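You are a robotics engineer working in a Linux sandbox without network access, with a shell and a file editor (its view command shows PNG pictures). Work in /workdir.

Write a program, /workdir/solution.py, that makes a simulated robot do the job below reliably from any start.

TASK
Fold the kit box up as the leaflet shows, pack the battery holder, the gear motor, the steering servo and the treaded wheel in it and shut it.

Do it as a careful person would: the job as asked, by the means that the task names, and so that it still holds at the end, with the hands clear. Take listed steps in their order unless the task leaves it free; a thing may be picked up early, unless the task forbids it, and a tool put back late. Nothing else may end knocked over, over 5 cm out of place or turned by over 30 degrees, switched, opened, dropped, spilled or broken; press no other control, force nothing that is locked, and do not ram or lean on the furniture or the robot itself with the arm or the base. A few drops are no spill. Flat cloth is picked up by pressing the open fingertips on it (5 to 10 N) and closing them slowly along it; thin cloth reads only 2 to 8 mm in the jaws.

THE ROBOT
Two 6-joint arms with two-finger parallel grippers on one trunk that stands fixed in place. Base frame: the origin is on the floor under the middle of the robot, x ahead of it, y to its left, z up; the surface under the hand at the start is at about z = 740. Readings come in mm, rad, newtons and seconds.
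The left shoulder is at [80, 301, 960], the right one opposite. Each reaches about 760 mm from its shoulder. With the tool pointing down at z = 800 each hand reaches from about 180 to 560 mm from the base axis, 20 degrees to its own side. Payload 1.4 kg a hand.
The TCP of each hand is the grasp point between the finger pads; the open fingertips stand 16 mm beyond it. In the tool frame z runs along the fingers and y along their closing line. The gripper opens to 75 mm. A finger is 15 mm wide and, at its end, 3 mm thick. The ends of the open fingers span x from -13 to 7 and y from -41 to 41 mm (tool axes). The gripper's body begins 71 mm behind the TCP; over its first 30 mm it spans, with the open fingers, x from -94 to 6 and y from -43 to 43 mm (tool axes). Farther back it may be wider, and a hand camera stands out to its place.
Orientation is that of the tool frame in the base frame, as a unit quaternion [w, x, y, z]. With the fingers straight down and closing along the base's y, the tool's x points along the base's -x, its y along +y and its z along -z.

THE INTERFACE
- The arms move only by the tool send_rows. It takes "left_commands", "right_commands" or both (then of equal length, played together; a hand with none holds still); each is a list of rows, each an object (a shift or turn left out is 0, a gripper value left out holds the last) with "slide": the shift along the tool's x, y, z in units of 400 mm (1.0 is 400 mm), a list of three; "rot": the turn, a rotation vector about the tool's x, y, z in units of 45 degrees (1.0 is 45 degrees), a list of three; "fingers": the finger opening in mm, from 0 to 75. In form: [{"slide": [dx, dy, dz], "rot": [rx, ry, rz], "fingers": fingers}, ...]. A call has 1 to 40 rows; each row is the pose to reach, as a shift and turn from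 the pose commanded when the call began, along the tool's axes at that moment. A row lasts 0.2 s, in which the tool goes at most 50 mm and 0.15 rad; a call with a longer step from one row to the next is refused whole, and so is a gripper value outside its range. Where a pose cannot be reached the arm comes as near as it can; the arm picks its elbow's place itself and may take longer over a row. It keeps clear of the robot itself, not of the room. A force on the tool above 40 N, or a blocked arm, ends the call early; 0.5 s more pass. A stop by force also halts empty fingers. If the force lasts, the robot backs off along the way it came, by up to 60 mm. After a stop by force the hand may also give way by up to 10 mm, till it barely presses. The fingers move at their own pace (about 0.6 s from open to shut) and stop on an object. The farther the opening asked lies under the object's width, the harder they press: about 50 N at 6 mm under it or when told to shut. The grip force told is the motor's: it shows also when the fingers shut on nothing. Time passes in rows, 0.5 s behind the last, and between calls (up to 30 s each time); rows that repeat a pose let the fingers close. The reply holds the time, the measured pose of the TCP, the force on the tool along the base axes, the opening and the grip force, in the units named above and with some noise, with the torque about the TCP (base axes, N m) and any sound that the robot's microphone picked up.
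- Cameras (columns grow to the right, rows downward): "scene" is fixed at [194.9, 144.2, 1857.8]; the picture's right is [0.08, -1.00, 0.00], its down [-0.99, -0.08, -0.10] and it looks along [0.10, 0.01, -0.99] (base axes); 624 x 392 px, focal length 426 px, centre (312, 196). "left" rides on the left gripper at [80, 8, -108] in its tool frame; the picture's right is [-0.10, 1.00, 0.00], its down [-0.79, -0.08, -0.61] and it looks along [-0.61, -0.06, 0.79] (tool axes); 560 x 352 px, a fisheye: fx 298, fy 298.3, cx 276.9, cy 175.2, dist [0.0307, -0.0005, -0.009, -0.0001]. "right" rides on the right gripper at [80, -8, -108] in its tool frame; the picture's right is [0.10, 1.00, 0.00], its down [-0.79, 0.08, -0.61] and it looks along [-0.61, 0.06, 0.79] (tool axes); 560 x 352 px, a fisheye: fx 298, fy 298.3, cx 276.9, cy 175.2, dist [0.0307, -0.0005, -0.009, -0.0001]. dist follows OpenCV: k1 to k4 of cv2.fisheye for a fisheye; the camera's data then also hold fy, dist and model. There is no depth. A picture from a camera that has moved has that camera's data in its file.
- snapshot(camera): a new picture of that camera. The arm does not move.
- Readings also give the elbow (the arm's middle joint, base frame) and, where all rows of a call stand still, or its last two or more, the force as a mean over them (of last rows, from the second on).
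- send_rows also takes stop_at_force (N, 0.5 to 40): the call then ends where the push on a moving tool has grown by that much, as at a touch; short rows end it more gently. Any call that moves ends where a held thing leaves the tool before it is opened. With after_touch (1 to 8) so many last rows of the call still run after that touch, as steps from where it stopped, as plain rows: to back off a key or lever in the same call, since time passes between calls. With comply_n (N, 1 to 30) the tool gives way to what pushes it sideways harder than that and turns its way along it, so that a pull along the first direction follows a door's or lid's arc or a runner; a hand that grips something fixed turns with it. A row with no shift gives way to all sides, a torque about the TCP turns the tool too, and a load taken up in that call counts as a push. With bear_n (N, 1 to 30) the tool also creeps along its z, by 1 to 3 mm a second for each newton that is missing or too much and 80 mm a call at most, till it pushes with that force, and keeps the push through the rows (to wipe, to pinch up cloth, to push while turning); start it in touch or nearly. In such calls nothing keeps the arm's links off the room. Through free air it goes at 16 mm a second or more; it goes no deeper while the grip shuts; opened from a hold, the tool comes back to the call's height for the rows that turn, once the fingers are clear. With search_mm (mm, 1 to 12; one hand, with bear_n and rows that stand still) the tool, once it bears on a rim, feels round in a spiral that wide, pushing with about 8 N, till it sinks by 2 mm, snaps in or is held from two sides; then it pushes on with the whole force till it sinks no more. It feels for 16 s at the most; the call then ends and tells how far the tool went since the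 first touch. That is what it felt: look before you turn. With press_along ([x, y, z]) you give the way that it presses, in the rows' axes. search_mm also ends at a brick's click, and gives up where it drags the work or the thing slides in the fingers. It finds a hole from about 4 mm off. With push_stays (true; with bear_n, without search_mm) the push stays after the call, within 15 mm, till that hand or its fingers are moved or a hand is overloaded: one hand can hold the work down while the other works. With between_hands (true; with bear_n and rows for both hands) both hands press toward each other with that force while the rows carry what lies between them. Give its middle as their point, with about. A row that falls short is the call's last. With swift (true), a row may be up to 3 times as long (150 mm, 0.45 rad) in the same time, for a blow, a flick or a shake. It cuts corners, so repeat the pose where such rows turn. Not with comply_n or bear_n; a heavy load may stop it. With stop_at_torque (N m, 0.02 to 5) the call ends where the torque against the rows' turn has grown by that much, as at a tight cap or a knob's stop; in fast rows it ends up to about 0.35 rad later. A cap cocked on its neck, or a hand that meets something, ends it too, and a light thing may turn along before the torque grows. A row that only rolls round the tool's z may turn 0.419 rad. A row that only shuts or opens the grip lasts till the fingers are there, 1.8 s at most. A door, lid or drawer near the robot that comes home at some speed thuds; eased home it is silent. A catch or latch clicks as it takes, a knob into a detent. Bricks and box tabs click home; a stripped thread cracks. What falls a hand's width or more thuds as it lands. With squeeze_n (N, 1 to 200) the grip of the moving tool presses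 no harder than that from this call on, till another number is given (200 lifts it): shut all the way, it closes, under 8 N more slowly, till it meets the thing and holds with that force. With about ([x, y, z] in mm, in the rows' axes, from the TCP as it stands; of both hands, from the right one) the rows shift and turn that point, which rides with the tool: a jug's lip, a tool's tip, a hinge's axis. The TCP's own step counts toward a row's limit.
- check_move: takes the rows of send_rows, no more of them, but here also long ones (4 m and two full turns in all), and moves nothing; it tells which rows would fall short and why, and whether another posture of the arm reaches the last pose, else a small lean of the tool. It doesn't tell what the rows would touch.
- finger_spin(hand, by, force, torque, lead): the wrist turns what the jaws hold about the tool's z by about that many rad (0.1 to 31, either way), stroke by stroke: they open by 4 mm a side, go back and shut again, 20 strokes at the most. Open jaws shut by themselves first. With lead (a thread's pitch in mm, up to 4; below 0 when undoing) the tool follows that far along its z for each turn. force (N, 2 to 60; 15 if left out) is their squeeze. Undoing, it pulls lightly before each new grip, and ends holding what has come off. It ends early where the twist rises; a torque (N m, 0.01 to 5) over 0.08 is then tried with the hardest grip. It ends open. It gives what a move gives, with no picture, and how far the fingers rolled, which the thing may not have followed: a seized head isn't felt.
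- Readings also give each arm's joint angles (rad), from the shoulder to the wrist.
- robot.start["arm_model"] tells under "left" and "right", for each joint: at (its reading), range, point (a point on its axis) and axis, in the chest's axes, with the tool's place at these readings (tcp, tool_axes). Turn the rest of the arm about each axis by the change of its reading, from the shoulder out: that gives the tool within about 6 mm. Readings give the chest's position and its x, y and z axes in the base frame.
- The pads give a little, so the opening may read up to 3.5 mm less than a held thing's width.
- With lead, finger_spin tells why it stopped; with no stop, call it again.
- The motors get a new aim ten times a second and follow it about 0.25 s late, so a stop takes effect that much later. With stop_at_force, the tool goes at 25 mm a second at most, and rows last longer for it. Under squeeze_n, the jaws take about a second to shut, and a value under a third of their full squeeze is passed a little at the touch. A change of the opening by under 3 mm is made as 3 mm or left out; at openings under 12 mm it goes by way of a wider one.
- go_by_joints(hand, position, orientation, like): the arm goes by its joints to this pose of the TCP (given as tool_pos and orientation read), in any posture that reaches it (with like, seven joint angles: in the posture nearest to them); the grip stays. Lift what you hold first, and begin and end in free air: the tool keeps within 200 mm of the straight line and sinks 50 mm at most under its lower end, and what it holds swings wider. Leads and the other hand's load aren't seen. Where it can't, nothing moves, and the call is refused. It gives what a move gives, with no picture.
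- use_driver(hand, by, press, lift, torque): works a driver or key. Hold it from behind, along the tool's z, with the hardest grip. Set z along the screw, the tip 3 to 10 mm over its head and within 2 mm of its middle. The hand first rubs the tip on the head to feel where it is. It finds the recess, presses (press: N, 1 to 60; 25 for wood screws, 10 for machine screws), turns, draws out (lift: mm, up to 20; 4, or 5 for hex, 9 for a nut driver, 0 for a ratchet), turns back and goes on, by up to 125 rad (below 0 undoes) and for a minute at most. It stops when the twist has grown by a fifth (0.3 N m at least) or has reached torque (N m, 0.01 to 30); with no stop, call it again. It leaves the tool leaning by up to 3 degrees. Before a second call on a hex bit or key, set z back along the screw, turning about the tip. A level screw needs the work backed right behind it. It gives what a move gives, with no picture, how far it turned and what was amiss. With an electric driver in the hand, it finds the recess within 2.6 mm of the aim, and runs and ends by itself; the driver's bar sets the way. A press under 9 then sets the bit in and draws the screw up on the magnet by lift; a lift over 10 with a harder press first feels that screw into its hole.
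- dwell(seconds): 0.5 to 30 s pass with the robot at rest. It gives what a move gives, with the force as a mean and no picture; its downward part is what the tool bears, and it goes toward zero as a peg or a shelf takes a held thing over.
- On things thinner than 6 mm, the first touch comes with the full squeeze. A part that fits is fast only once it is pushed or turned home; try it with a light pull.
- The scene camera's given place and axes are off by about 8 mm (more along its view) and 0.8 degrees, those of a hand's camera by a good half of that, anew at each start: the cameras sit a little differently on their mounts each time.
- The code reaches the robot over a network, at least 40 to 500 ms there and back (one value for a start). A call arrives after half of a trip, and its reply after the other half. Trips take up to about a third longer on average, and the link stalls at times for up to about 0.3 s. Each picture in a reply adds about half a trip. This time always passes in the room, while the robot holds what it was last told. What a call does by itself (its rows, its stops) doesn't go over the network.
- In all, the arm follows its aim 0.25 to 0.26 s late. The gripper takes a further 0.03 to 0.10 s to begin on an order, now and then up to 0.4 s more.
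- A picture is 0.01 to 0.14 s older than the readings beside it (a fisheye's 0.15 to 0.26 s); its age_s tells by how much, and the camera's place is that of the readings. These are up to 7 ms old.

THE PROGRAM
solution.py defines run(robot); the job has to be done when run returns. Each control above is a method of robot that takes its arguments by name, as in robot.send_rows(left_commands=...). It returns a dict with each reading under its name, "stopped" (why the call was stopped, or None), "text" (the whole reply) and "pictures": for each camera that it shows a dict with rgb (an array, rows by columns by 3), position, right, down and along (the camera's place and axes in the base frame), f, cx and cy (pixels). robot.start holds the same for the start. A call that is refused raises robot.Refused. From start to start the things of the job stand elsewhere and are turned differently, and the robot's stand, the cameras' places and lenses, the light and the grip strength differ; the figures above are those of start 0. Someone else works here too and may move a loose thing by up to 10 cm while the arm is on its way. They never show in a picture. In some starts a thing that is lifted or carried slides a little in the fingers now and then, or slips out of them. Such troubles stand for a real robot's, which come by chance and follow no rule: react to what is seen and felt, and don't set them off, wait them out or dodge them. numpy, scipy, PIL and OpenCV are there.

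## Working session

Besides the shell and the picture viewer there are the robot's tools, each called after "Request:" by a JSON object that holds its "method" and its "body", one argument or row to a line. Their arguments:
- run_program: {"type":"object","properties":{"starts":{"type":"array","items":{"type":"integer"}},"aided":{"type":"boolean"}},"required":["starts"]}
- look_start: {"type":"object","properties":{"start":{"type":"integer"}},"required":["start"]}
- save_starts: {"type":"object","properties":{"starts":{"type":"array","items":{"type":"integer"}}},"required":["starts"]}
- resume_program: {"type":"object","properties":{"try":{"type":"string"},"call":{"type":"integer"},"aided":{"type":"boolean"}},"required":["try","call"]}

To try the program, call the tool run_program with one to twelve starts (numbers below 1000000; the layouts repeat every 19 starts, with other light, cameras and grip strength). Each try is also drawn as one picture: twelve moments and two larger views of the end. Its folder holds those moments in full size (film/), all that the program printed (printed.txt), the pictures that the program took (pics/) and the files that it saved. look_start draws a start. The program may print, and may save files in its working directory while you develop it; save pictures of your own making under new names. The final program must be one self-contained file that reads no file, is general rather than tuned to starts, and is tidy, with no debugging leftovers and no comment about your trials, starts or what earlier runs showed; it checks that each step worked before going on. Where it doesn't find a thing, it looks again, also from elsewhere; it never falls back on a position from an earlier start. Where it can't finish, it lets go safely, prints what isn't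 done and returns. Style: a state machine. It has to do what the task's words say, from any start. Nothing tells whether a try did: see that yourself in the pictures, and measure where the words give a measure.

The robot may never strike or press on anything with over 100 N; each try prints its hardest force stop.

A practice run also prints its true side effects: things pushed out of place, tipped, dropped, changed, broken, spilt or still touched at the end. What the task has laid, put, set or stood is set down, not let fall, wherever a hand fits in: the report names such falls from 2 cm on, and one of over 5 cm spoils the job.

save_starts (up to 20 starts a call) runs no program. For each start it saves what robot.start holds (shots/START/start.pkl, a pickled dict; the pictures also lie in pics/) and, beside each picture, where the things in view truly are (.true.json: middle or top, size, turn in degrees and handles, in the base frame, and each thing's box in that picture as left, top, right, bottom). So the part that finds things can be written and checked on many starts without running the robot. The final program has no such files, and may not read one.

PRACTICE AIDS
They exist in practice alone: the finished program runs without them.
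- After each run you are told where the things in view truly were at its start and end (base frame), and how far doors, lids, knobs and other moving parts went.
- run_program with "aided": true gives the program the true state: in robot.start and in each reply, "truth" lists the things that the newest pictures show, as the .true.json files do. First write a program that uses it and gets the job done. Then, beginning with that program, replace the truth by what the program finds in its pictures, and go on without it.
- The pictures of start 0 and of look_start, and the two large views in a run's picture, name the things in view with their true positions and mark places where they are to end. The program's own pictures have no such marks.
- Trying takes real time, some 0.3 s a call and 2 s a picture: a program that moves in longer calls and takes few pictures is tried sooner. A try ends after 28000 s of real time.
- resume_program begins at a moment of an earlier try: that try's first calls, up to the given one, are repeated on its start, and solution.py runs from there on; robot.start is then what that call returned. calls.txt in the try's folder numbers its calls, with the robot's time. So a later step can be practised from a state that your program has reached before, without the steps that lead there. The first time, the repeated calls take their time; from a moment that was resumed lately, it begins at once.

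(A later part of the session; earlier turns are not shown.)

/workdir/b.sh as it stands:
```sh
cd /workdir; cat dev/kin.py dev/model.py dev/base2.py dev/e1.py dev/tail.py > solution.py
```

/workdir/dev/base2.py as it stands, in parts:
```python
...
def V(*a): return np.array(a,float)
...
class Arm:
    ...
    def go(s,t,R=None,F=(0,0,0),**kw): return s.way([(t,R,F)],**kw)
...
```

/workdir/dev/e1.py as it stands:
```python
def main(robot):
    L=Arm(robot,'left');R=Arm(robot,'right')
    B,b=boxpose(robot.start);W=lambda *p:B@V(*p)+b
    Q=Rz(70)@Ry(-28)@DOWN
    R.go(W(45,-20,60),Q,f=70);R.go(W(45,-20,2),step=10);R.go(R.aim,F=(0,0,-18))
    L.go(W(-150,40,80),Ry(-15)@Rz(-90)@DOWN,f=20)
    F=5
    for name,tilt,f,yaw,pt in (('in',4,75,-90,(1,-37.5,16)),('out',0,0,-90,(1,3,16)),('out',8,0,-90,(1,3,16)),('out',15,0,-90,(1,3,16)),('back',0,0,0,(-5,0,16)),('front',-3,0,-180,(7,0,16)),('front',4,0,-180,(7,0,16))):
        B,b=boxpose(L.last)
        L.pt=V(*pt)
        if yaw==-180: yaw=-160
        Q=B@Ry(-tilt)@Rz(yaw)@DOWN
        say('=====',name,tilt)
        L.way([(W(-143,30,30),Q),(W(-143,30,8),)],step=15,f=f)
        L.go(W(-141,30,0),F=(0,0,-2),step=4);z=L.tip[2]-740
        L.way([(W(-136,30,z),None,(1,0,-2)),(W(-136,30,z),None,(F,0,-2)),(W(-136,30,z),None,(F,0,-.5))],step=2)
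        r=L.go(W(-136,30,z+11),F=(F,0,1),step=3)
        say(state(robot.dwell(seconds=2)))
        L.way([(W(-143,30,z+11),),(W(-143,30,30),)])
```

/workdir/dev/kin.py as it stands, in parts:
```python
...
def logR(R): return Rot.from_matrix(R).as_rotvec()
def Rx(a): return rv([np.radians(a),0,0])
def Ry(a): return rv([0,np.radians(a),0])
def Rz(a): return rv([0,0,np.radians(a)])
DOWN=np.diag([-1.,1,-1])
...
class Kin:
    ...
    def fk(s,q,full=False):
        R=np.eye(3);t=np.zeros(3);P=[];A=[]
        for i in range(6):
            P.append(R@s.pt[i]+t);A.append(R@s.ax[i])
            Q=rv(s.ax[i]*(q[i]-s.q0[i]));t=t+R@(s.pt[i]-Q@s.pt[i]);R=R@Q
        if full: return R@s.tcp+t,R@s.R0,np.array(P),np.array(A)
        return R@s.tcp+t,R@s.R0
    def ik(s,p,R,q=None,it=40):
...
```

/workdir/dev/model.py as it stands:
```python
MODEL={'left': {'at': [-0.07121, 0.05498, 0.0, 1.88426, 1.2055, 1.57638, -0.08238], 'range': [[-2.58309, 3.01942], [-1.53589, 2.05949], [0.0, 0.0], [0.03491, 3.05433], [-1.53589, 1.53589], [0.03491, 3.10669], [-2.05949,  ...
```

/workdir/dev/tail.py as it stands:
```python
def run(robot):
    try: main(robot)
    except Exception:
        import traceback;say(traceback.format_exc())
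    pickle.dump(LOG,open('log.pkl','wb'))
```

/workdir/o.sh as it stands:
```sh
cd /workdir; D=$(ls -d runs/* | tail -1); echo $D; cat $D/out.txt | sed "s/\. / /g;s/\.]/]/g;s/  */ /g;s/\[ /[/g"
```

Request:
{"method": "run_program", "body": {
  "starts": [9],
  "aided": true
}}

```text
start 9: the program ran to its end; ended at 12 s after 5 calls; force stops 0; side effects: kit box is still touched; picture: runs/016_start9/film.png
truly, at the start (base frame, mm): kit box middle [418.0, -112.0, 742.0], turned 1.0 degrees; battery holder middle [367.0, -378.0, 749.0], turned 114.0 degrees; kit box inside top [418.0, -110.0, 743.0], turned 1.0 degrees; gear motor middle [481.0, 283.0, 749.0], turned 23.0 degrees; steering servo middle [623.0, 207.0, 749.0], turned 88.0 degrees; treaded wheel middle [544.0, -383.0, 749.0], turned -37.0 degrees; kit box left front ear middle [310.0, -221.0, 742.0], turned to 0.0 degrees (shut 90.0, open 0.0); kit box wall top middle [421.0, -245.0, 742.0], turned to 0.0 degrees (shut 90.0, open 0.0); kit box front wall middle [420.0, -218.0, 742.0], turned to 0.0 degrees (shut 90.0, open 0.0); kit box inner wall middle [422.0, -272.0, 742.0], turned to 0.0 degrees (shut 90.0, open 0.0); kit box left side middle [308.0, -114.0, 742.0], turned to -0.0 degrees (shut 90.0, open 0.0); kit box left lid wing middle [314.0, 96.0, 741.0], turned to 0.0 degrees (shut 90.0, open 0.0); kit box left back ear middle [306.0, -9.0, 742.0], turned to -0.0 degrees (shut 90.0, open 0.0); kit box lid middle [415.0, 94.0, 741.0], turned to 0.1 degrees (shut 90.0, open 0.0); kit box right front ear middle [531.0, -217.0, 742.0], turned to 0.0 degrees (shut 90.0, open 0.0); kit box back wall middle [416.0, -6.0, 742.0], turned to -0.1 degrees (shut 90.0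, open 0.0)
truly, at the end (base frame, mm): kit box middle [418.0, -112.0, 741.0], turned 1.0 degrees; battery holder middle [367.0, -378.0, 749.0], turned 114.0 degrees; kit box inside top [418.0, -110.0, 743.0], turned 1.0 degrees; gear motor middle [481.0, 283.0, 749.0], turned 23.0 degrees; steering servo middle [623.0, 207.0, 749.0], turned 88.0 degrees; treaded wheel middle [544.0, -383.0, 749.0], turned -37.0 degrees; kit box left side middle [308.0, -114.0, 742.0], turned to 0.0 degrees (shut 90.0, open 0.0); kit box right side middle [529.0, -110.0, 742.0], turned to 0.0 degrees (shut 90.0, open 0.0); kit box left back ear middle [306.0, -9.0, 742.0], turned to 0.0 degrees (shut 90.0, open 0.0); kit box front wall middle [420.0, -218.0, 742.0], turned to 0.0 degrees (shut 90.0, open 0.0); kit box right front ear middle [531.0, -217.0, 742.0], turned to 0.0 degrees (shut 90.0, open 0.0); kit box wall top middle [421.0, -245.0, 742.0], turned to 0.0 degrees (shut 90.0, open 0.0); kit box back wall middle [416.0, -6.0, 742.0], turned to 0.1 degrees (shut 90.0, open 0.0); kit box inner wall middle [422.0, -272.0, 742.0], turned to 0.0 degrees (shut 90.0, open 0.0); kit box right back ear middle [527.0, -5.0, 742.0], turned to 0.0 degrees (shut 90.0, open 0.0); kit box left front ear middle [310.0, -221.0, 742.0], turned to 0.0 degrees (shut 90.0, open 0.0)
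truly, parts that move: kit box left front ear turns from 90 (shut) to 0 (open) degrees: 0 at the start, 0 to 0 on the way, 0 at the end; kit box wall top turns from 90 (shut) to 0 (open) degrees: 0 at the start, 0 to 0 on the way, 0 at the end; kit box front wall turns from 90 (shut) to 0 (open) degrees: 0 at the start, 0 to 0 on the way, 0 at the end; kit box inner wall turns from 90 (shut) to 0 (open) degrees: 0 at the start, 0 to 0 on the way, 0 at the end; kit box left side turns from 90 (shut) to 0 (open) degrees: -0 at the start, -0 to -0 on the way, 0 at the end; kit box left lid wing turns from 90 (shut) to 0 (open) degrees: 0 at the start, 0 to 0 on the way, 0 at the end; kit box left back ear turns from 90 (shut) to 0 (open) degrees: -0 at the start, -0 to -0 on the way, 0 at the end; kit box lid turns from 90 (shut) to 0 (open) degrees: 0.1 at the start, 0.1 to 0.1 on the way, 0.1 at the end
```

```bash
cd /workdir && sh o.sh | cut -c1-140
```

```text
runs/016_start9
r [463 -131 800] err [-2.1 -0.9 -1.2] F [0.1 -0 0.4] o70 box[418, -112, 742] y1 t0 
r [463 -131 742] err [-3.1 1.3 3.2] F [0.5 -0 -0.5] o70 box[418, -112, 741] y1 t0 
r [463 -131 742] err [-5.5 -1.8 0.5] F [0.3 0.1 -18.1] o70 box[418, -112, 741] y1 t0 
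l [267 -75 820] err [0.4 0.2 -0.8] F [-0.1 -0.1 0.3] o20 box[418, -112, 741] y1 t0 
===== in 4
l [274 -85 748] err [-7.2 3.8 30.1] F [0 -0.8 -1.2] o75 box[418, -112, 741] y1 t0 ['left hand out of reach, approached as far as the arm can
Traceback (most recent call last):
 File "solution.py", line 122, in run
 try: main(robot)
 ~~~~^^^^^^^
 File "solution.py", line 115, in main
 L.way([(W(-143,30,30),Q),(W(-143,30,8),)],step=15,f=f)
 ~~~~~^^^^^^^^^^^^^^^^^^^^^^^^^^^^^^^^^^^^^^^^^^^^^^^^^
 File "solution.py", line 92, in way
 if 'out of reach' in r['text']: raise RuntimeError('reach')
 ^^^^^^^^^^^^^^^^^^^^^^^^^^^
RuntimeError: reach
```

```bash
cd /workdir && grep -h "out of reach" runs/*/out.txt | cut -d"[" -f6- | sort | uniq | cut -c1-400; python3 tab.py | cut -c1-200
```

```text
"left hand out of reach, approached as far as the arm can: row 4 (row 4: the arm would meet the robot's body; short by 2.0 mm and 0.122 rad)"]
'left hand out of reach, approached as far as the arm can: row 1 (row 1: the arm would meet the other arm; short by 6.0 mm and 0.07 rad)']
'left hand out of reach, approached as far as the arm can: row 4 (row 4: the arm would meet the other arm; short by 4.0 mm and 0.0 rad)']
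'left hand out of reach, approached as far as the arm can: row 5 (row 5: the arm would meet the other arm; short by 15.0 mm and 0.035 rad)']
'left hand out of reach, approached as far as the arm can: row 7 (row 7: the arm would meet the other arm; short by 10.0 mm and 0.07 rad)']
'right hand out of reach, approached as far as the arm can: row 3 (row 3: the arm would meet the other arm; short by 5.0 mm and 0.0 rad)']
0 box [368.0, 117.0, 741.0] [173.0, 163.0, 3.0] -30.0 [146.0, 126.0] | cam [ 195.  144. 1858.] 426.1 | chest [-0.2, -0.0, 960.0] L [299. 322. 951.] R [272.   2. 952.]
      [('batte', [573, 13], -137, [64, 32, 18]), ('gear ', [367, 530], 68, [65, 22, 19]), ('steer', [587, 440], 14, [54, 39, 19]), ('tread', [261, -211], 151, [50, 50, 18])] []
1 box [306.0, -58.0, 741.0] [173.0, 163.0, 3.0] 33.0 [146.0, 126.0] | cam [ 182.  176. 1764.] 421.4 | chest [-0.1, 0.1, 959.9] L [307. 132. 999.] R [ 305. -133.  989.]
      [('batte', [518, -86], -89, [64, 32, 18]), ('gear ', [324, 287], 41, [65, 22, 19]), ('steer', [413, 170], 109, [54, 39, 19]), ('tread', [225, -349], 178, [50, 50, 18])] []
2 box [323.0, -131.0, 741.0] [173.0, 163.0, 3.0] -7.0 [146.0, 126.0] | cam [-127.  307. 1685.] 538.5 | chest [-0.1, 0.0, 959.9] L [296. 411. 950.] R [ 314. -238. 1013.]
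      [('batte', [563, -464], 145, [64, 32, 18]), ('gear ', [315, 368], 47, [65, 22, 19]), ('steer', [460, 205], 104, [54, 39, 19]), ('tread', [378, -428], 46, [50, 50, 18])] []
           kit box front wall c [  -0. -106.] piv [ -0. -82.] ax [-1. -0.  0.] [] [90.0, 0.0]
           kit box wall top c [   0. -133.] piv [  -0. -130.] ax [-1. -0.  0.] [] [90.0, 0.0]
           kit box inner wall c [  -0. -160.] piv [  -0. -137.] ax [-1. -0.  0.] [array([   0., -176.])] [90.0, 0.0]
           kit box right front ear c [ 111. -107.] piv [111. -78.] ax [-1. -0.  0.] [array([ 107., -130.])] [90.0, 0.0]
           kit box left front ear c [-111. -108.] piv [-111.  -78.] ax [-1. -0.  0.] [array([-101., -130.])] [90.0, 0.0]
           kit box right side c [111.  -0.] piv [87. -0.] ax [ 0. -1.  0.] [] [90.0, 0.0]
           kit box left side c [-111.   -1.] piv [-87.  -1.] ax [-0.  1.  0.] [] [90.0, 0.0]
           kit box lid flap c [ -1. 302.] piv [ -0. 282.] ax [1. 0. 0.] [array([ -0., 314.])] [90.0, 0.0]
           kit box back wall c [ -1. 106.] piv [ 0. 82.] ax [1. 0. 0.] [] [90.0, 0.0]
           kit box right back ear c [110. 105.] piv [111.  78.] ax [1. 0. 0.] [array([105., 126.])] [90.0, 0.0]
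3 box [357.0, -132.0, 741.0] [173.0, 163.0, 3.0] -9.0 [146.0, 126.0] | cam [ 1.00e+00 -9.92e+02  2.24e+03] 538.5 | chest [-0.0, 0.0, 960.0] L [271.  42. 953.] R [ 220. -509. 1004.]
      [('batte', [438, -417], 53, [64, 32, 18]), ('gear ', [441, 262], -70, [65, 22, 19]), ('steer', [284, 199], -140, [54, 39, 19]), ('tread', [612, -343], 178, [50, 50, 18])] []
4 box [373.0, -151.0, 741.0] [173.0, 163.0, 3.0] -11.0 [146.0, 126.0] | cam [  61. -767. 1428.] 496.1 | chest [-0.1, -0.0, 960.1] L [269.  45. 952.] R [ 292. -264.  999.]
      [('batte', [637, -412], 123, [64, 32, 18]), ('gear ', [601, -103], 98, [65, 22, 19]), ('steer', [600, 260], 34, [54, 39, 19]), ('tread', [394, -480], -176, [50, 50, 18])] []
5 box [409.0, -2.0, 742.0] [173.0, 163.0, 3.0] -179.0 [146.0, 126.0] | cam [ 110. -629. 1486.] 503.5 | chest [0.1, -0.1, 960.0] L [ 305.  135. 1007.] R [ 312. -116.  958.]
      [('batte', [398, -366], 170, [64, 32, 18]), ('gear ', [461, 406], -178, [65, 22, 19]), ('steer', [490, 295], -8, [54, 39, 19]), ('tread', [624, -322], 85, [50, 50, 18])] []
           kit box right back ear c [112. 105.] piv [112.  78.] ax [ 1. -0.  0.] [array([107., 125.])] [90.0, 0.0]
           kit box right lid wing c [102. 209.] piv [ 84. 207.] ax [-0. -1.  0.] [array([116., 220.])] [90.0, 0.0]
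           kit box back wall c [  1. 106.] piv [ 0. 82.] ax [ 1. -0.  0.] [] [90.0, 0.0]
           kit box right side c [111.   0.] piv [87. -1.] ax [-0. -1.  0.] [] [90.0, 0.0]
           kit box lid c [  2. 206.] piv [  1. 130.] ax [ 1. -0.  0.] [] [90.0, 0.0]
           kit box right front ear c [ 110. -108.] piv [112. -79.] ax [-1.  0.  0.] [array([ 106., -131.])] [90.0, 0.0]
           kit box wall top c [  -0. -133.] piv [  -0. -129.] ax [-1.  0.  0.] [] [90.0, 0.0]
           kit box inner wall c [  -1. -160.] piv [  -0. -136.] ax [-1.  0.  0.] [array([  -1., -175.])] [90.0, 0.0]
           kit box front wall c [   0. -106.] piv [ -0. -81.] ax [-1.  0.  0.] [] [90.0, 0.0]
           kit box lid flap c [  2. 302.] piv [  2. 283.] ax [ 1. -0.  0.] [array([  2., 315.])] [90.0, 0.0]
6 box [349.0, -22.0, 741.0] [173.0, 163.0, 3.0] 22.0 [146.0, 126.0] | cam [ 164. -103. 1830.] 504.5 | chest [-0.0, 0.1, 960.0] L [369. 276. 952.] R [ 360. -474.  954.]
      [('batte', [587, -40], -9, [64, 32, 18]), ('gear ', [445, 316], 58, [65, 22, 19]), ('steer', [370, 442], -134, [54, 39, 19]), ('tread', [561, -131], 112, [50, 50, 18])] []
           kit box right lid wing c [ 99. 210.] piv [ 80. 207.] ax [ 0. -1.  0.] [array([113., 221.])] [90.0, 0.0]
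           kit box lid flap c [ -2. 302.] piv [ -2. 282.] ax [1. 0. 0.] [array([ -2., 315.])] [90.0, 0.0]
           kit box lid c [ -1. 206.] piv [ -0. 130.] ax [1. 0. 0.] [] [90.0, 0.0]
           kit box right back ear c [110. 106.] piv [111.  79.] ax [1. 0. 0.] [array([105., 127.])] [90.0, 0.0]
           kit box back wall c [ -0. 106.] piv [-0. 82.] ax [1. 0. 0.] [] [90.0, 0.0]
           kit box left lid wing c [-102.  209.] piv [-83. 206.] ax [-0.  1.  0.] [array([-115.,  219.])] [90.0, 0.0]
           kit box right side c [111.   0.] piv [87.  1.] ax [ 0. -1.  0.] [] [90.0, 0.0]
           kit box left back ear c [-111.  104.] piv [-111.   77.] ax [1. 0. 0.] [array([-102.,  125.])] [90.0, 0.0]
           kit box inner wall c [   1. -160.] piv [   1. -136.] ax [-1. -0.  0.] [array([   1., -175.])] [90.0, 0.0]
           kit box left front ear c [-109. -108.] piv [-111.  -79.] ax [-1. -0.  0.] [array([ -99., -131.])] [90.0, 0.0]
7 box [386.0, -74.0, 741.0] [173.0, 163.0, 3.0] 17.0 [146.0, 126.0] | cam [ 224. -598. 1473.] 433.0 | chest [-0.0, 0.0, 960.0] L [312. 539. 954.] R [ 308. -126.  974.]
      [('batte', [578, -62], -168, [64, 32, 18]), ('gear ', [306, 424], 121, [65, 22, 19]), ('steer', [638, 294], -3, [54, 39, 19]), ('tread', [590, -221], 167, [50, 50, 18])] []
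8 box [416.0, -180.0, 741.0] [173.0, 163.0, 3.0] -10.0 [146.0, 126.0] | cam [  17. -619. 1469.] 438.8 | chest [-0.0, -0.1, 960.0] L [370. 457. 951.] R [ 330. -214.  952.]
      [('batte', [605, -352], -123, [64, 32, 18]), ('gear ', [567, 303], 147, [65, 22, 19]), ('steer', [572, 213], 2, [54, 39, 19]), ('tread', [482, -431], 70, [50, 50, 18])] []
9 box [418.0, -112.0, 742.0] [173.0, 163.0, 3.0] 1.0 [146.0, 126.0] | cam [ -16. -680. 1358.] 538.5 | chest [-0.0, 0.1, 960.3] L [259.  82. 994.] R [ 315. -237.  957.]
      [('batte', [367, -378], 114, [64, 32, 18]), ('gear ', [481, 283], 23, [65, 22, 19]), ('steer', [623, 207], 88, [54, 39, 19]), ('tread', [544, -383], -37, [50, 50, 18])] []
10 box [446.0, 37.0, 741.0] [173.0, 163.0, 3.0] -24.0 [146.0, 126.0] | cam [ 202. -100. 1787.] 449.7 | chest [0.1, -0.0, 959.8] L [342. 200. 978.] R [268. -55. 952.]
      [('batte', [640, -201], 88, [64, 32, 18]), ('gear ', [403, 413], 2, [65, 22, 19]), ('steer', [606, 405], -2, [54, 39, 19]), ('tread', [363, -279], 70, [50, 50, 18])] []
11 box [316.0, -47.0, 741.0] [173.0, 163.0, 3.0] -5.0 [146.0, 126.0] | cam [  90.  230. 1778.] 448.6 | chest [-0.1, -0.0, 960.0] L [307. 135. 990.] R [ 360. -161.  952.]
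      [('batte', [518, -151], 113, [64, 32, 18]), ('gear ', [518, 145], 96, [65, 22, 19]), ('steer', [361, 411], -29, [54, 39, 19]), ('tread', [278, -344], -60, [50, 50, 18])] []
12 box [337.0, -42.0, 741.0] [173.0, 163.0, 3.0] 18.0 [146.0, 126.0] | cam [ 133.   41. 1776.] 522.8 | chest [-0.0, 0.0, 959.8] L [318.  99. 953.] R [ 306. -248.  952.]
      [('batte', [459, -412], 19, [64, 32, 18]), ('gear ', [417, 288], 4, [65, 22, 19]), ('steer', [457, 182], 153, [54, 39, 19]), ('tread', [284, -417], 36, [50, 50, 18])] []
13 box [306.0, -70.0, 741.0] [173.0, 163.0, 3.0] 5.0 [146.0, 126.0] | cam [  97. -226. 1823.] 470.3 | chest [-0.0, -0.2, 960.0] L [307. 132. 998.] R [ 339. -514.  952.]
      [('batte', [505, -280], 95, [64, 32, 18]), ('gear ', [423, 422], 116, [65, 22, 19]), ('steer', [307, 381], 22, [54, 39, 19]), ('tread', [506, -183], -101, [50, 50, 18])] []
14 box [403.0, -221.0, 741.0] [173.0, 163.0, 3.0] -10.0 [146.0, 126.0] | cam [ -185. -1409.  1821.] 538.5 | chest [0.2, -0.0, 960.1] L [304. 384. 951.] R [ 328. -287. 1000.]
      [('batte', [546, -496], -58, [64, 32, 18]), ('gear ', [461, 276], 38, [65, 22, 19]), ('steer', [556, 225], -118, [54, 39, 19]), ('tread', [383, -488], 47, [50, 50, 18])] []
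15 box [433.0, -92.0, 741.0] [173.0, 163.0, 3.0] 1.0 [146.0, 126.0] | cam [ 155. -683. 1534.] 451.0 | chest [0.2, 0.1, 960.1] L [358. 477. 952.] R [ 328. -219.  972.]
      [('batte', [367, -353], 80, [64, 32, 18]), ('gear ', [383, 347], 145, [65, 22, 19]), ('steer', [647, 94], 30, [54, 39, 19]), ('tread', [714, -365], 68, [50, 50, 18])] []
16 box [412.0, -56.0, 741.0] [173.0, 163.0, 3.0] -3.0 [146.0, 126.0] | cam [  52.  178. 2144.] 513.6 | chest [0.0, -0.1, 959.8] L [306. 135. 972.] R [ 360. -159.  952.]
      [('batte', [567, -41], -25, [64, 32, 18]), ('gear ', [350, 334], -133, [65, 22, 19]), ('steer', [577, 83], 57, [54, 39, 19]), ('tread', [495, -430], 10, [50, 50, 18])] []
17 box [401.0, 50.0, 741.0] [173.0, 163.0, 3.0] -3.0 [146.0, 126.0] | cam [ 146. -663. 1406.] 538.5 | chest [-0.0, -0.0, 959.9] L [283. 176. 997.] R [324. -84. 953.]
      [('batte', [462, -311], 110, [64, 32, 18]), ('gear ', [498, 189], 62, [65, 22, 19]), ('steer', [234, 377], -71, [54, 39, 19]), ('tread', [510, -88], 166, [50, 50, 18])] []
18 box [513.0, 57.0, 741.0] [173.0, 163.0, 3.0] 15.0 [146.0, 126.0] | cam [ 169.  -32. 1907.] 425.4 | chest [-0.0, -0.2, 960.1] L [ 252.  477. 1020.] R [ 361. -157.  952.]
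      [('batte', [694, -358], 42, [64, 32, 18]), ('gear ', [471, 306], 48, [65, 22, 19]), ('steer', [614, 319], 90, [54, 39, 19]), ('tread', [297, -175], 145, [50, 50, 18])] []
```

```bash
cd /workdir && sed -i 's/W(45,-20,/W(40,-45,/g; s/,30,30)/,66,30)/g; s/,30,8)/,66,8)/; s/,30,0)/,66,0)/; s/,30,z/,66,z/g; s/W(-150,40,80)/W(-150,66,80)/; s/Q=Rz(70)@Ry(-28)@DOWN/Q=Rz(90)@Ry(-28)@DOWN/' dev/e1.py && sh b.sh
```

```text
(no output)
```

Request:
{"method": "run_program", "body": {
  "starts": [9],
  "aided": true
}}

```text
start 9: the program ran to its end; ended at 97 s after 46 calls; force stops 0; side effects: kit box is still touched; picture: runs/017_start9/film.png
truly, at the start (base frame, mm): kit box middle [418.0, -112.0, 742.0], turned 1.0 degrees; battery holder middle [367.0, -378.0, 749.0], turned 114.0 degrees; kit box inside top [418.0, -110.0, 743.0], turned 1.0 degrees; gear motor middle [481.0, 283.0, 749.0], turned 23.0 degrees; steering servo middle [623.0, 207.0, 749.0], turned 88.0 degrees; treaded wheel middle [544.0, -383.0, 749.0], turned -37.0 degrees; kit box left front ear middle [310.0, -221.0, 742.0], turned to 0.0 degrees (shut 90.0, open 0.0); kit box wall top middle [421.0, -245.0, 742.0], turned to 0.0 degrees (shut 90.0, open 0.0); kit box front wall middle [420.0, -218.0, 742.0], turned to 0.0 degrees (shut 90.0, open 0.0); kit box inner wall middle [422.0, -272.0, 742.0], turned to 0.0 degrees (shut 90.0, open 0.0); kit box left side middle [308.0, -114.0, 742.0], turned to -0.0 degrees (shut 90.0, open 0.0); kit box left lid wing middle [314.0, 96.0, 741.0], turned to 0.0 degrees (shut 90.0, open 0.0); kit box left back ear middle [306.0, -9.0, 742.0], turned to -0.0 degrees (shut 90.0, open 0.0); kit box lid middle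 [415.0, 94.0, 741.0], turned to 0.1 degrees (shut 90.0, open 0.0); kit box right front ear middle [531.0, -217.0, 742.0], turned to 0.0 degrees (shut 90.0, open 0.0); kit box back wall middle [416.0, -6.0, 742.0], turned to -0.1 degrees (shut 90.0, open 0.0)
truly, at the end (base frame, mm): kit box middle [421.0, -112.0, 741.0], turned 0.0 degrees; battery holder middle [367.0, -378.0, 749.0], turned 114.0 degrees; kit box inside top [421.0, -110.0, 743.0], turned 0.0 degrees; gear motor middle [481.0, 283.0, 749.0], turned 23.0 degrees; steering servo middle [623.0, 207.0, 749.0], turned 88.0 degrees; treaded wheel middle [544.0, -383.0, 749.0], turned -37.0 degrees; kit box left back ear middle [311.0, -6.0, 742.0], turned to 0.0 degrees (shut 90.0, open 0.0); kit box front wall middle [420.0, -218.0, 742.0], turned to 0.0 degrees (shut 90.0, open 0.0); kit box left side middle [310.0, -112.0, 742.0], turned to 1.2 degrees (shut 90.0, open 0.0); kit box right side middle [531.0, -112.0, 742.0], turned to 0.0 degrees (shut 90.0, open 0.0); kit box right front ear middle [531.0, -220.0, 742.0], turned to 0.0 degrees (shut 90.0, open 0.0); kit box wall top middle [420.0, -245.0, 742.0], turned to 0.0 degrees (shut 90.0, open 0.0); kit box inner wall middle [420.0, -272.0, 742.0], turned to -0.0 degrees (shut 90.0, open 0.0); kit box left lid wing middle [321.0, 98.0, 742.0], turned to 0.0 degrees (shut 90.0, open 0.0); kit box back wall middle [421.0, -6.0, 741.0], turned to 0.0 degrees (shut 90.0, open 0.0); kit box left front ear middle [310.0, -219.0, 742.0], turned to 0.0 degrees (shut 90.0, open 0.0)
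truly, parts that move: kit box left front ear turns from 90 (shut) to 0 (open) degrees: 0 at the start, 0 to 0 on the way, 0 at the end; kit box wall top turns from 90 (shut) to 0 (open) degrees: 0 at the start, 0 to 0 on the way, 0 at the end; kit box front wall turns from 90 (shut) to 0 (open) degrees: 0 at the start, 0 to 0 on the way, 0 at the end; kit box inner wall turns from 90 (shut) to 0 (open) degrees: 0 at the start, 0 to 0 on the way, -0 at the end; kit box left side turns from 90 (shut) to 0 (open) degrees: -0 at the start, -0 to 7.1 on the way, 1.2 at the end; kit box left lid wing turns from 90 (shut) to 0 (open) degrees: 0 at the start, 0 to 0 on the way, 0 at the end; kit box left back ear turns from 90 (shut) to 0 (open) degrees: -0 at the start, -0 to -0 on the way, 0 at the end; kit box lid turns from 90 (shut) to 0 (open) degrees: 0.1 at the start, 0.1 to 0.1 on the way, 0.1 at the end
```

```bash
cd /workdir && sh o.sh | cut -c1-140
```

```text
runs/017_start9
r [459 -156 800] err [-2.5 -1.4 0.5] F [0.2 0.2 -0.1] o70 box[418, -112, 742] y1 t0 
r [459 -156 742] err [-1.9 -1.1 4 ] F [0.1 0.1 -0.4] o70 box[418, -112, 741] y1 t0 
r [459 -156 742] err [-3.2 -3.6 1.5] F [0.3 0.6 -18.9] o70 box[418, -112, 741] y1 t0 
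l [267 -49 820] err [-0.2 2.2 -1.8] F [-0.3 -0.2 0.6] o20 box[418, -112, 741] y1 t0 
===== in 4
l [274 -49 748] err [2.2 1.3 -2 ] F [-0.3 -0.1 1.5] o75 box[418, -112, 741] y1 t0 
l [276 -48 740] err [-0.2 1.7 2.7] F [0 -0.2 -3 ] o75 box[418, -112, 741] y1 t0 
l [281 -48 743] err [1.6 2.1 0.6] F [4.8 -0.4 -2.1] o75 box[419, -112, 741] y1 t0 
l [281 -48 754] err [2.3 2.3 -4.1] F [4.6 -0.3 2.1] o75 box[419, -112, 741] y1 t0 Ls=6 
box[419, -112, 741] y1 t0 Ls=6
l [274 -49 770] err [-1.9 0.7 -1.4] F [0.2 -0.1 0.1] o75 box[419, -112, 741] y1 t0 
===== out 0
l [275 -49 748] err [-2.3 0.2 -2.9] F [0.1 0.1 0.9] o0 box[419, -112, 741] y1 t0 
l [277 -48 740] err [-3 1.9 2.4] F [0.4 -0.1 -2.4] o0 box[419, -112, 741] y1 t0 
l [282 -48 742] err [1 1.3 0.6] F [5 -0.3 -2.1] o0 box[419, -112, 741] y1 t0 
l [282 -48 753] err [2.3 1.3 -4 ] F [4.6 -0.2 2 ] o0 box[419, -112, 741] y1 t0 Ls=7 
box[419, -112, 741] y1 t0 Ls=7
l [275 -49 770] err [-0.4 -0.3 -0.5] F [0.1 0 -0.6] o0 box[419, -112, 741] y1 t0 
===== out 8
l [275 -49 748] err [-0.1 0 -1.1] F [-0.1 0 0 ] o0 box[419, -112, 741] y1 t0 
l [277 -48 740] err [-1.2 1.7 2.7] F [0.4 -0.2 -3.1] o0 box[419, -112, 741] y1 t0 
l [282 -48 743] err [2 0.8 0.5] F [4.9 -0.2 -1.3] o0 box[419, -112, 741] y1 t0 
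l [282 -48 754] err [23.3 -2 6.8] F [1.4 -0.4 1.3] o0 box[419, -112, 741] y1 t0 
box[419, -112, 741] y1 t0 
l [275 -49 770] err [-0 1.9 -1 ] F [-0.3 -0.1 -0.8] o0 box[419, -112, 741] y1 t0 
===== out 15
l [275 -49 748] err [-1.1 1.3 -2.4] F [-0.1 0.1 0.3] o0 box[419, -112, 741] y1 t0 
l [277 -48 740] err [-2.1 2.1 2.7] F [0.5 -0.2 -2.8] o0 box[419, -112, 741] y1 t0 
l [282 -48 743] err [2.4 0.7 0.9] F [5.1 -0.4 -1.4] o0 box[419, -112, 741] y1 t0 
l [282 -48 754] err [25.3 -3.6 11.2] F [1.2 -0.4 -0.1] o0 box[419, -112, 741] y1 t0 Ls=1 
box[419, -112, 741] y1 t0 Ls=1
l [275 -49 770] err [0.8 0.5 0.8] F [0.5 -0.2 -2.8] o0 box[419, -112, 741] y1 t0 Ls=1 
===== back 0
l [275 -49 748] err [-0.6 0.4 -1.1] F [0.1 0.4 2.1] o0 box[419, -112, 741] y1 t0 Ls=1 
l [277 -48 740] err [-2.6 1.2 3.1] F [0.3 -0.2 -2.8] o0 box[419, -112, 741] y1 t0 Ls=1 
l [282 -48 743] err [-0.2 1.8 0.5] F [5 -0.5 -2.2] o0 box[419, -112, 741] y0 t0 Ls=1 
l [282 -48 754] err [31.9 -9.3 9.2] F [0.9 -0.2 -2.6] o0 box[420, -112, 741] y0 t0 Ls=1 
box[420, -112, 741] y0 t0 Ls=1
l [275 -49 770] err [-2.4 1.3 -0.7] F [0.3 -0 0.6] o0 box[420, -112, 741] y0 t0 Ls=1 
===== front -3
l [277 -46 748] err [-1.4 1.3 -1.2] F [-0.2 0.1 1.2] o0 box[420, -112, 741] y0 t0 Ls=1 
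l [279 -46 740] err [-3.4 2.1 1.2] F [0.6 -0.2 -2.4] o0 box[420, -112, 741] y0 t0 Ls=1 
l [284 -46 741] err [1.1 2.4 0.8] F [4.9 -0.4 -1 ] o0 box[421, -112, 741] y0 t0 
l [284 -46 752] err [25 -3.3 5.2] F [1.1 -0.4 0.5] o0 box[421, -112, 741] y0 t0 
box[421, -112, 741] y0 t0 
l [277 -46 770] err [-0.3 1 -0.2] F [0.1 -0.2 -0.8] o0 box[421, -112, 741] y0 t0 
===== front 4
l [278 -46 748] err [-0.6 2 -1.7] F [-0.7 0.2 1.7] o0 box[421, -112, 741] y0 t0 
l [280 -46 740] err [-1.7 4.2 2.2] F [0.5 -0.5 -2.9] o0 box[421, -112, 741] y0 t0 
l [285 -46 742] err [0.4 4.5 0.9] F [5.2 -0.7 -1.1] o0 box[421, -112, 741] y0 t0 
l [285 -46 753] err [28.5 -6.2 15.3] F [0.4 -0.2 0.4] o0 box[421, -112, 741] y0 t0 Ls=1 
box[421, -112, 741] y0 t0 Ls=1
l [278 -46 770] err [1.3 1.8 1.3] F [-0.2 -0.2 -1 ] o0 box[421, -112, 741] y0 t0 Ls=1 
```

```bash
cd /workdir
ls runs/017_start9/film; python3 -c "
from PIL import Image
import glob
f=sorted(glob.glob('runs/016_start9/film/*'))[-1];im=Image.open(f);print(im.size)
a=Image.open('runs/016_start9/film.png');a.crop((0,600,640,1000)).resize((1280,800),Image.LANCZOS).save('view/a.png')"
```

```text
00_0s.png
01_6s.png
02_16s.png
03_22s.png
04_34s.png
05_40s.png
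06_51s.png
07_60s.png
08_76s.png
09_81s.png
10_95s.png
11_97s.png
(640, 400)
```

View /workdir/view/a.png

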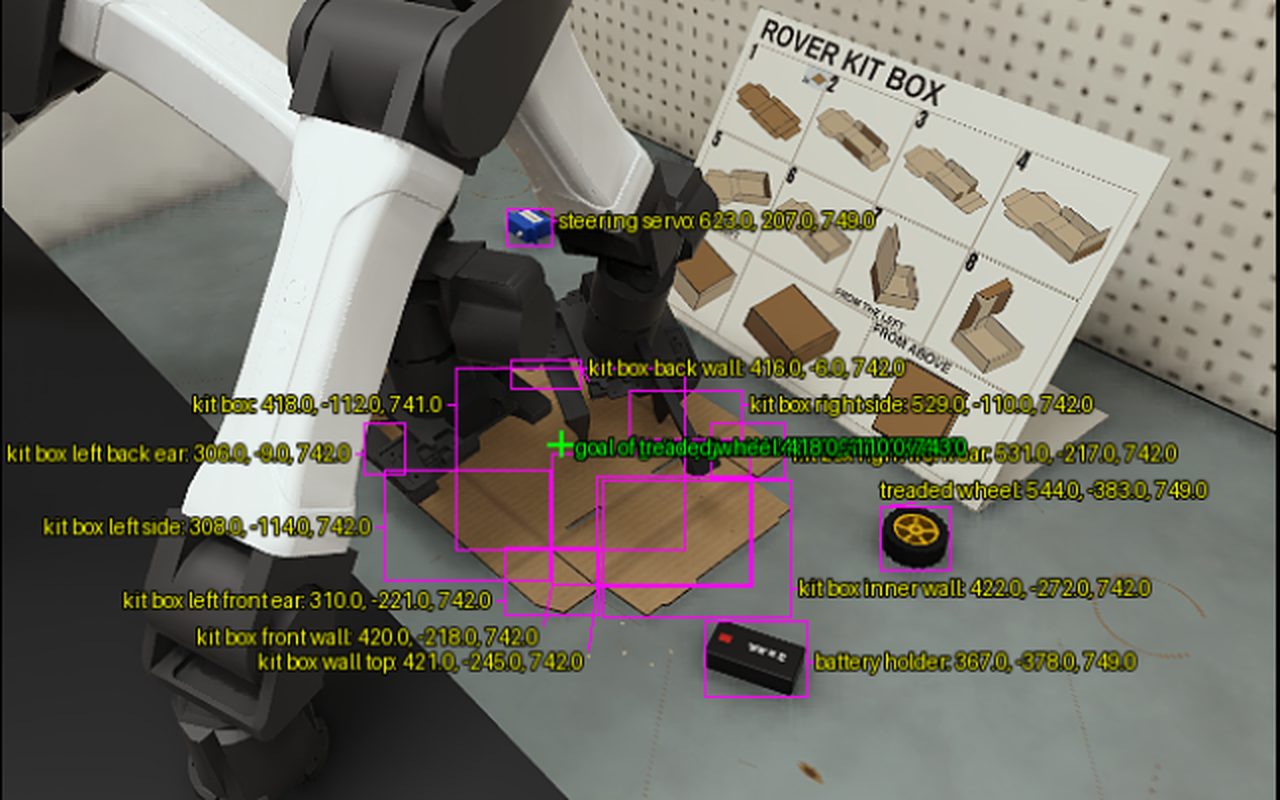

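```bash
cd /workdir && cat > dev/e1.py <<'E'
def main(robot):
    L=Arm(robot,'left');R=Arm(robot,'right');rng=np.random.default_rng(0);D=[]
    L.go(V(300,330,860),DOWN,f=0)
    for cfg in range(6):
        P=V(rng.uniform(280,380),rng.uniform(-80,0),770)
        Q=Rx([0,0,0,25,35,20][cfg])@Rz([0,90,-60,90,0,140][cfg])@DOWN
        R.go(P+[0,0,20],DOWN if cfg!=5 else Rz(70)@DOWN,f=0);R.go(P,Q)
        n=0
        while n<60:
            Ql=Rx(-rng.uniform(-5,35))@Ry(rng.uniform(-15,10))@Rz(rng.uniform(-160,70))@DOWN
            a=rng.uniform(-.3,np.pi+.3);d=V(np.cos(a),np.sin(a),0);z=V(0,0,rng.uniform(0,60))
            pts=[P+z+d*(270-6*k)-Ql@L.pt for k in range(40)]
            if min(L.K.ik(pts[k],Ql,L.q)[1] for k in (0,20,30))<.03: continue
            rows=[dict(slide=list(L.cR.T@(p-L.cp)/400),rot=list(logR(L.cR.T@Ql)/(np.pi/4))) for p in pts]
            r=robot.check_move(left_commands=rows);n+=1
            D.append((R.cp,R.cR,pts,Ql,r))
            pickle.dump(D,open('probe.pkl','wb'))
E
sh b.sh
```

```text
(no output)
```

Request:
{"method": "run_program", "body": {
  "starts": [13],
  "aided": true
}}

```text
start 13: the program ran to its end; ended at 93 s after 373 calls; force stops 0; side effects: none; picture: runs/018_start13/film.png
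truly, at the start (base frame, mm): kit box middle [306.0, -70.0, 741.0], turned 5.0 degrees; battery holder middle [505.0, -280.0, 749.0], turned 95.0 degrees; kit box inside top [306.0, -68.0, 743.0], turned 5.0 degrees; gear motor middle [423.0, 422.0, 749.0], turned 116.0 degrees; steering servo middle [307.0, 381.0, 749.0], turned 22.0 degrees; treaded wheel middle [506.0, -183.0, 749.0], turned -101.0 degrees; kit box lid middle [289.0, 136.0, 741.0], turned to 0.0 degrees (shut 90.0, open 0.0); kit box right lid wing middle [389.0, 147.0, 741.0], turned to 0.0 degrees (shut 90.0, open 0.0); kit box back wall middle [298.0, 35.0, 741.0], turned to -0.0 degrees (shut 90.0, open 0.0); kit box lid flap middle [281.0, 231.0, 741.0], turned to 0.0 degrees (shut 90.0, open 0.0); kit box left lid wing middle [189.0, 130.0, 741.0], turned to 0.0 degrees (shut 90.0, open 0.0); kit box right back ear middle [408.0, 44.0, 741.0], turned to 0.0 degrees (shut 90.0, open 0.0); kit box left back ear middle [188.0, 26.0, 741.0], turned to 0.0 degrees (shut 90.0, open 0.0); kit box right side middle [417.0, -61.0, 741.0], turned to 0.0 degrees (shut 90.0, open 0.0); kit box left side middle [196.0, -79.0, 741.0], turned to 0.0 degrees (shut 90.0, open 0.0); kit box inner wall middle [320.0, -230.0, 741.0], turned to 0.0 degrees (shut 90.0, open 0.0)
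truly, at the end (base frame, mm): kit box middle [306.0, -70.0, 741.0], turned 5.0 degrees; battery holder middle [505.0, -280.0, 749.0], turned 95.0 degrees; kit box inside top [306.0, -68.0, 743.0], turned 5.0 degrees; gear motor middle [423.0, 422.0, 749.0], turned 116.0 degrees; steering servo middle [307.0, 381.0, 749.0], turned 22.0 degrees; treaded wheel middle [506.0, -183.0, 749.0], turned -101.0 degrees; kit box back wall middle [298.0, 35.0, 741.0], turned to -0.0 degrees (shut 90.0, open 0.0); kit box left back ear middle [188.0, 26.0, 741.0], turned to 0.0 degrees (shut 90.0, open 0.0); kit box left side middle [196.0, -79.0, 741.0], turned to 0.0 degrees (shut 90.0, open 0.0); kit box lid middle [289.0, 136.0, 741.0], turned to 0.0 degrees (shut 90.0, open 0.0); kit box right back ear middle [408.0, 44.0, 741.0], turned to 0.0 degrees (shut 90.0, open 0.0); kit box left lid wing middle [189.0, 130.0, 741.0], turned to 0.0 degrees (shut 90.0, open 0.0); kit box lid flap middle [281.0, 231.0, 741.0], turned to 0.0 degrees (shut 90.0, open 0.0); kit box right side middle [417.0, -61.0, 741.0], turned to 0.0 degrees (shut 90.0, open 0.0); kit box front wall middle [315.0, -175.0, 741.0], turned to -0.0 degrees (shut 90.0, open 0.0); kit box right lid wing middle [389.0, 147.0, 741.0], turned to 0.0 degrees (shut 90.0, open 0.0)
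truly, parts that move: kit box lid turns from 90 (shut) to 0 (open) degrees: 0 at the start, 0 to 0 on the way, 0 at the end; kit box right lid wing turns from 90 (shut) to 0 (open) degrees: 0 at the start, 0 to 0 on the way, 0 at the end; kit box back wall turns from 90 (shut) to 0 (open) degrees: -0 at the start, -0 to -0 on the way, -0 at the end; kit box lid flap turns from 90 (shut) to 0 (open) degrees: 0 at the start, 0 to 0 on the way, 0 at the end; kit box left lid wing turns from 90 (shut) to 0 (open) degrees: 0 at the start, 0 to 0 on the way, 0 at the end; kit box right back ear turns from 90 (shut) to 0 (open) degrees: 0 at the start, 0 to 0 on the way, 0 at the end; kit box left back ear turns from 90 (shut) to 0 (open) degrees: 0 at the start, 0 to 0 on the way, 0 at the end; kit box right side turns from 90 (shut) to 0 (open) degrees: 0 at the start, 0 to 0 on the way, 0 at the end
```

```bash
cd /workdir && sh o.sh | cut -c1-140 | tail -4; python3 -c "
import pickle,glob
D=pickle.load(open(glob.glob('runs/018*/probe.pkl')[0],'rb'));print(len(D))
for d in D[:3]: print(d[4].keys(),d[4]['text'][:600])"
```

```text
r [295 -15 790] err [-0.4 -1 -1.3] F [0 0.1 0.4] o0 box[306, -70, 741] y5 t0 
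r [295 -15 770] err [-1.3 -0.5 -1.3] F [-0 -0.7 0.9] o0 box[306, -70, 741] y5 t0 
r [285 -2 790] err [-0.7 -0.4 -0.8] F [0 0 0.3] o0 box[306, -70, 741] y5 t0 
r [285 -2 770] err [-1.4 -1.5 -0.2] F [-0.1 -0.1 0.5] o0 box[306, -70, 741] y5 t0 
360
dict_keys(['stopped', 'text', 'left hand would fall short', 'truth', 'pictures']) left hand would fall short: row 1, 2, 3, 4, 5, 6, 7, 8, 9, 10, 11, 12, 13, 14, 15, 16, 17, 18, 19, 20, 35, 36, 37, 38, 39, 40 (row 1: the arm would meet the robot's body; short by 204.0 mm and 0.244 rad; no clear posture reaches the last pose from here; it does with the tool turned by [-0.454, -0.227, -0.122] rad about the base axes)
dict_keys(['stopped', 'text', 'left hand would fall short', 'truth', 'pictures']) left hand would fall short: row 28, 29, 30, 31, 32, 33, 34, 35, 36, 37, 38, 39, 40 (row 28: the arm would meet the other arm; short by 4.0 mm and 0.0 rad; no clear posture reaches the last pose from here)
dict_keys(['stopped', 'text', 'left hand would fall short', 'truth', 'pictures']) left hand would fall short: row 1, 2, 3, 4, 5, 6, 38, 39, 40 (row 1: the arm would meet the robot's body; short by 96.0 mm and 0.262 rad; no clear posture reaches the last pose from here; it does with the tool turned by [-0.262, 0.052, -0.017] rad about the base axes)
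```

```bash
cd /workdir/dev && cat > fitself.py <<'E'
import pickle,glob,re,numpy as np
from kin import *;from model import MODEL
from scipy.optimize import least_squares
np.set_printoptions(suppress=True,precision=0,linewidth=150)
D=pickle.load(open(glob.glob('../runs/018*/probe.pkl')[0],'rb'));KL=Kin(MODEL['left']);KR=Kin(MODEL['right'])
S=[];Bd=[]
def fr(K,p,R):
    q,m=K.ik(p,R);_,_,P,A=K.fk(q,True);return p,R,P,m,q
for rp,rR,pts,Ql,r in D:
    m=re.search(r'short: row ([\d, ]+)',r['text'])
    if not m: continue
    bad=set(int(x) for x in m[1].replace(',',' ').split());k=40
    while k in bad:k-=1
    if 2<k<40:
        a=fr(KL,(pts[k-1]+pts[k])/2,Ql)
        if a[3]>.05 and ('other arm' in r['text'] or 1 in bad): S.append((a,fr(KR,rp,rR)))
    if "body" in r['text'] and 1 in bad:
        k=1
        while k in bad:k+=1
        if k<40: Bd.append(fr(KL,(pts[k-1]+pts[k-2])/2,Ql))
print(len(S),len(Bd))
arr=lambda i,j:np.array([s[i][j] for s in S])
F=[(arr(i,0),arr(i,1),arr(i,2)) for i in (0,1)]
def sph(x,f):
    p,R,P=f;n=(len(x)-3)//4;T=x[:4*n].reshape(n,4)
    C=[p[:,None]+np.einsum('sij,nj->sni',R,T[:,:3]),P[:,4:5],P[:,3:4]]+[(P[:,3]*(1-a)+P[:,2]*a)[:,None] for a in (.2,.4,.6)]
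    return np.concatenate(C,1),np.r_[T[:,3],x[-3],x[-2],[x[-1]]*3]
def res(x):
    (A,r),(B,_)=sph(x,F[0]),sph(x,F[1])
    d=np.linalg.norm(A[:,:,None]-B[:,None],axis=3)-r[:,None]-r
    return d.reshape(len(d),-1).min(1)
x0=np.r_[[0,0,0,15],[-15,0,-40,35],[-70,25,-86,40],[-70,-25,-86,40],[-15,25,-86,40],[-15,-25,-86,40],[80,0,-108,35],[35,0,-115,25],[-44,0,-130,45],50,55,45.]
r=least_squares(lambda x:np.r_[res(x),(x-x0)*.12],x0,loss='soft_l1',f_scale=4)
print(r.x[:-3].reshape(-1,4),r.x[-3:]);e=res(r.x);print(np.percentile(e,[1,5,25,50,75,95,99]))
pickle.dump((r.x,Bd),open('self.pkl','wb'))
f=tuple(np.array([b[j] for b in Bd]) for j in range(3));C,rr=sph(r.x,f)
for c,b in list(zip(C,Bd))[:24]:
    i=np.argmin(c[:,0]-rr);print(i,c[i],(c[i,0]-rr[i]).round(),'tcp',b[0],'q',np.degrees(b[4]))
E
python3 fitself.py
```

```text
219 111
[[   2.   -2.    1.   11.]
 [  16.   -5.  -37.   26.]
 [ -61.   39. -134.    7.]
 [-182.  -32.  -94.  -15.]
 [ -26.    1.  -95.  -30.]
 [ -13.  -11.  -83.  -37.]
 [ 152.   13. -108.  -17.]
 [ 112.    0. -106.   13.]
 [ -56.  -13.  -96.   33.]] [48. 59. 13.]
[-20. -13.  -4.   0.   4.  12.  18.]
6 [  24. -116.  888.] 41.0 tcp [188. -55. 822.] q [ 70.  28. 105.  45. 105.  97.]
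6 [ 49. 228. 878.] 66.0 tcp [192. 131. 807.] q [ 25.   3. 155.   8.  58.  17.]
13 [ 146.  106. 1135.] 133.0 tcp [208. -39. 799.] q [ 66.  26. 117.  18.  89.  -3.]
6 [ 66. -27. 893.] 83.0 tcp [222.  12. 799.] q [ 52.  13. 143.   1.  88.  86.]
13 [ 133.  184. 1147.] 120.0 tcp [191. 144. 798.] q [ 58.  10. 140.  31.  91. -33.]
7 [128. 208. 856.] 115.0 tcp [177.  68. 813.] q [ 45.   5. 147.   8.  60.  -6.]
13 [ 135.  197. 1161.] 122.0 tcp [182.  81. 828.] q [ 54.   6. 135.  29.  77. -10.]
6 [  5. -21. 908.] 22.0 tcp [176. -55. 841.] q [ 64.   9. 138.  -2.  88.  76.]
13 [ 121.  177. 1166.] 108.0 tcp [177. 117. 843.] q [ 64.   7. 130.  45.  90. -33.]
6 [ 46.  42. 915.] 63.0 tcp [180. -12. 798.] q [ 49.  22. 138.  -1.  63.  64.]
6 [ 43. -50. 923.] 60.0 tcp [176. -51. 793.] q [ 59.  31. 115.  26.  76.  75.]
13 [ 136.  162. 1152.] 123.0 tcp [185. 100. 814.] q [ 61.  13. 131.  36.  88. -26.]
6 [ 35. -23. 919.] 52.0 tcp [175.  24. 805.] q [ 58.  22. 121.  39.  89.  80.]
3 [ 26.   5. 915.] 41.0 tcp [215.  38. 837.] q [ 70.  15. 124.  41.  95. -90.]
6 [  39. -159.  951.] 56.0 tcp [173. -98. 837.] q [67. 36. 90. 54. 87. 96.]
6 [ 74.  78. 931.] 91.0 tcp [206.  97. 801.] q [ 28.   7. 159.  -5.  64.  72.]
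6 [ 40. -28. 947.] 58.0 tcp [175. -35. 818.] q [ 55.  16. 141.  -3.  70.  89.]
7 [ 87.  49. 931.] 74.0 tcp [179.   1. 818.] q [ 63.  32. 103.  49.  89.  34.]
13 [ 149.   92. 1129.] 136.0 tcp [220. -64. 797.] q [ 67.  29. 113.  15.  87. -16.]
3 [  61. -153.  926.] 76.0 tcp [205. -37. 832.] q [ 76.  20. 119.  23. 100. -46.]
10 [ 153.   87. 1045.] 94.0 tcp [199.   4. 819.] q [ 66.   7. 141.   1.  84. -35.]
6 [ 35. 149. 904.] 52.0 tcp [173.  96. 791.] q [ 50.  15. 136.  28.  84.  38.]
6 [ 38.  50. 944.] 56.0 tcp [178.  -1. 831.] q [ 56.  19. 121.  32.  78.  53.]
10 [ 186. -134. 1036.] 127.0 tcp [227. -90. 801.] q [ 74.  49.  77.  50. 105. -12.]
```

```bash
cd /workdir/dev && python3 - <<'E'
s=open('fitself.py').read()
s=s[:s.index('r=least_squares')]+'''
r=least_squares(lambda x:np.r_[np.arcsinh(res(x)/4)*4,(x-x0)*.5],x0)
print(r.x[:-3].reshape(-1,4),r.x[-3:]);e=res(r.x);print(np.percentile(e,[1,5,25,50,75,95,99]))
pickle.dump((r.x,Bd),open('self.pkl','wb'))
f=tuple(np.array([b[j] for b in Bd]) for j in range(3));C,rr=sph(r.x,f)
def rb(y):
    d=np.stack([C[...,0]-y[0],np.maximum(C[...,2]-y[1],y[2]-C[...,2])],-1)
    return (np.linalg.norm(np.maximum(d,0),axis=-1)+np.minimum(d.max(-1),0)-rr).min(1)
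for z in (600,860):
    o=least_squares(rb,[130,890,z],loss='cauchy',f_scale=5);print(o.x,np.percentile(o.fun,[1,5,25,50,75,95,99]))
'''
open('fitself.py','w').write(s)
E
python3 fitself.py
```

```text
219 111
[[  -0.    0.   -0.   15.]
 [  -5.    7.  -39.   27.]
 [ -70.   29.  -92.   19.]
 [ -79.  -32.  -84.   12.]
 [ -11.   26. -103.   25.]
 [  -8.  -32.  -78.   15.]
 [ 102.   13. -112.   12.]
 [  37.   -6. -111.    6.]
 [ -48.   -7. -132.   33.]] [48. 59. 21.]
[-21. -13.  -5.  -0.   3.  12.  18.]
[389. 799. 600.] [-27. -23. -11.   0.  12.  25.  30.]
[195. 898. 917.] [-15. -12.  -3.  -0.   4.  13.  18.]
```

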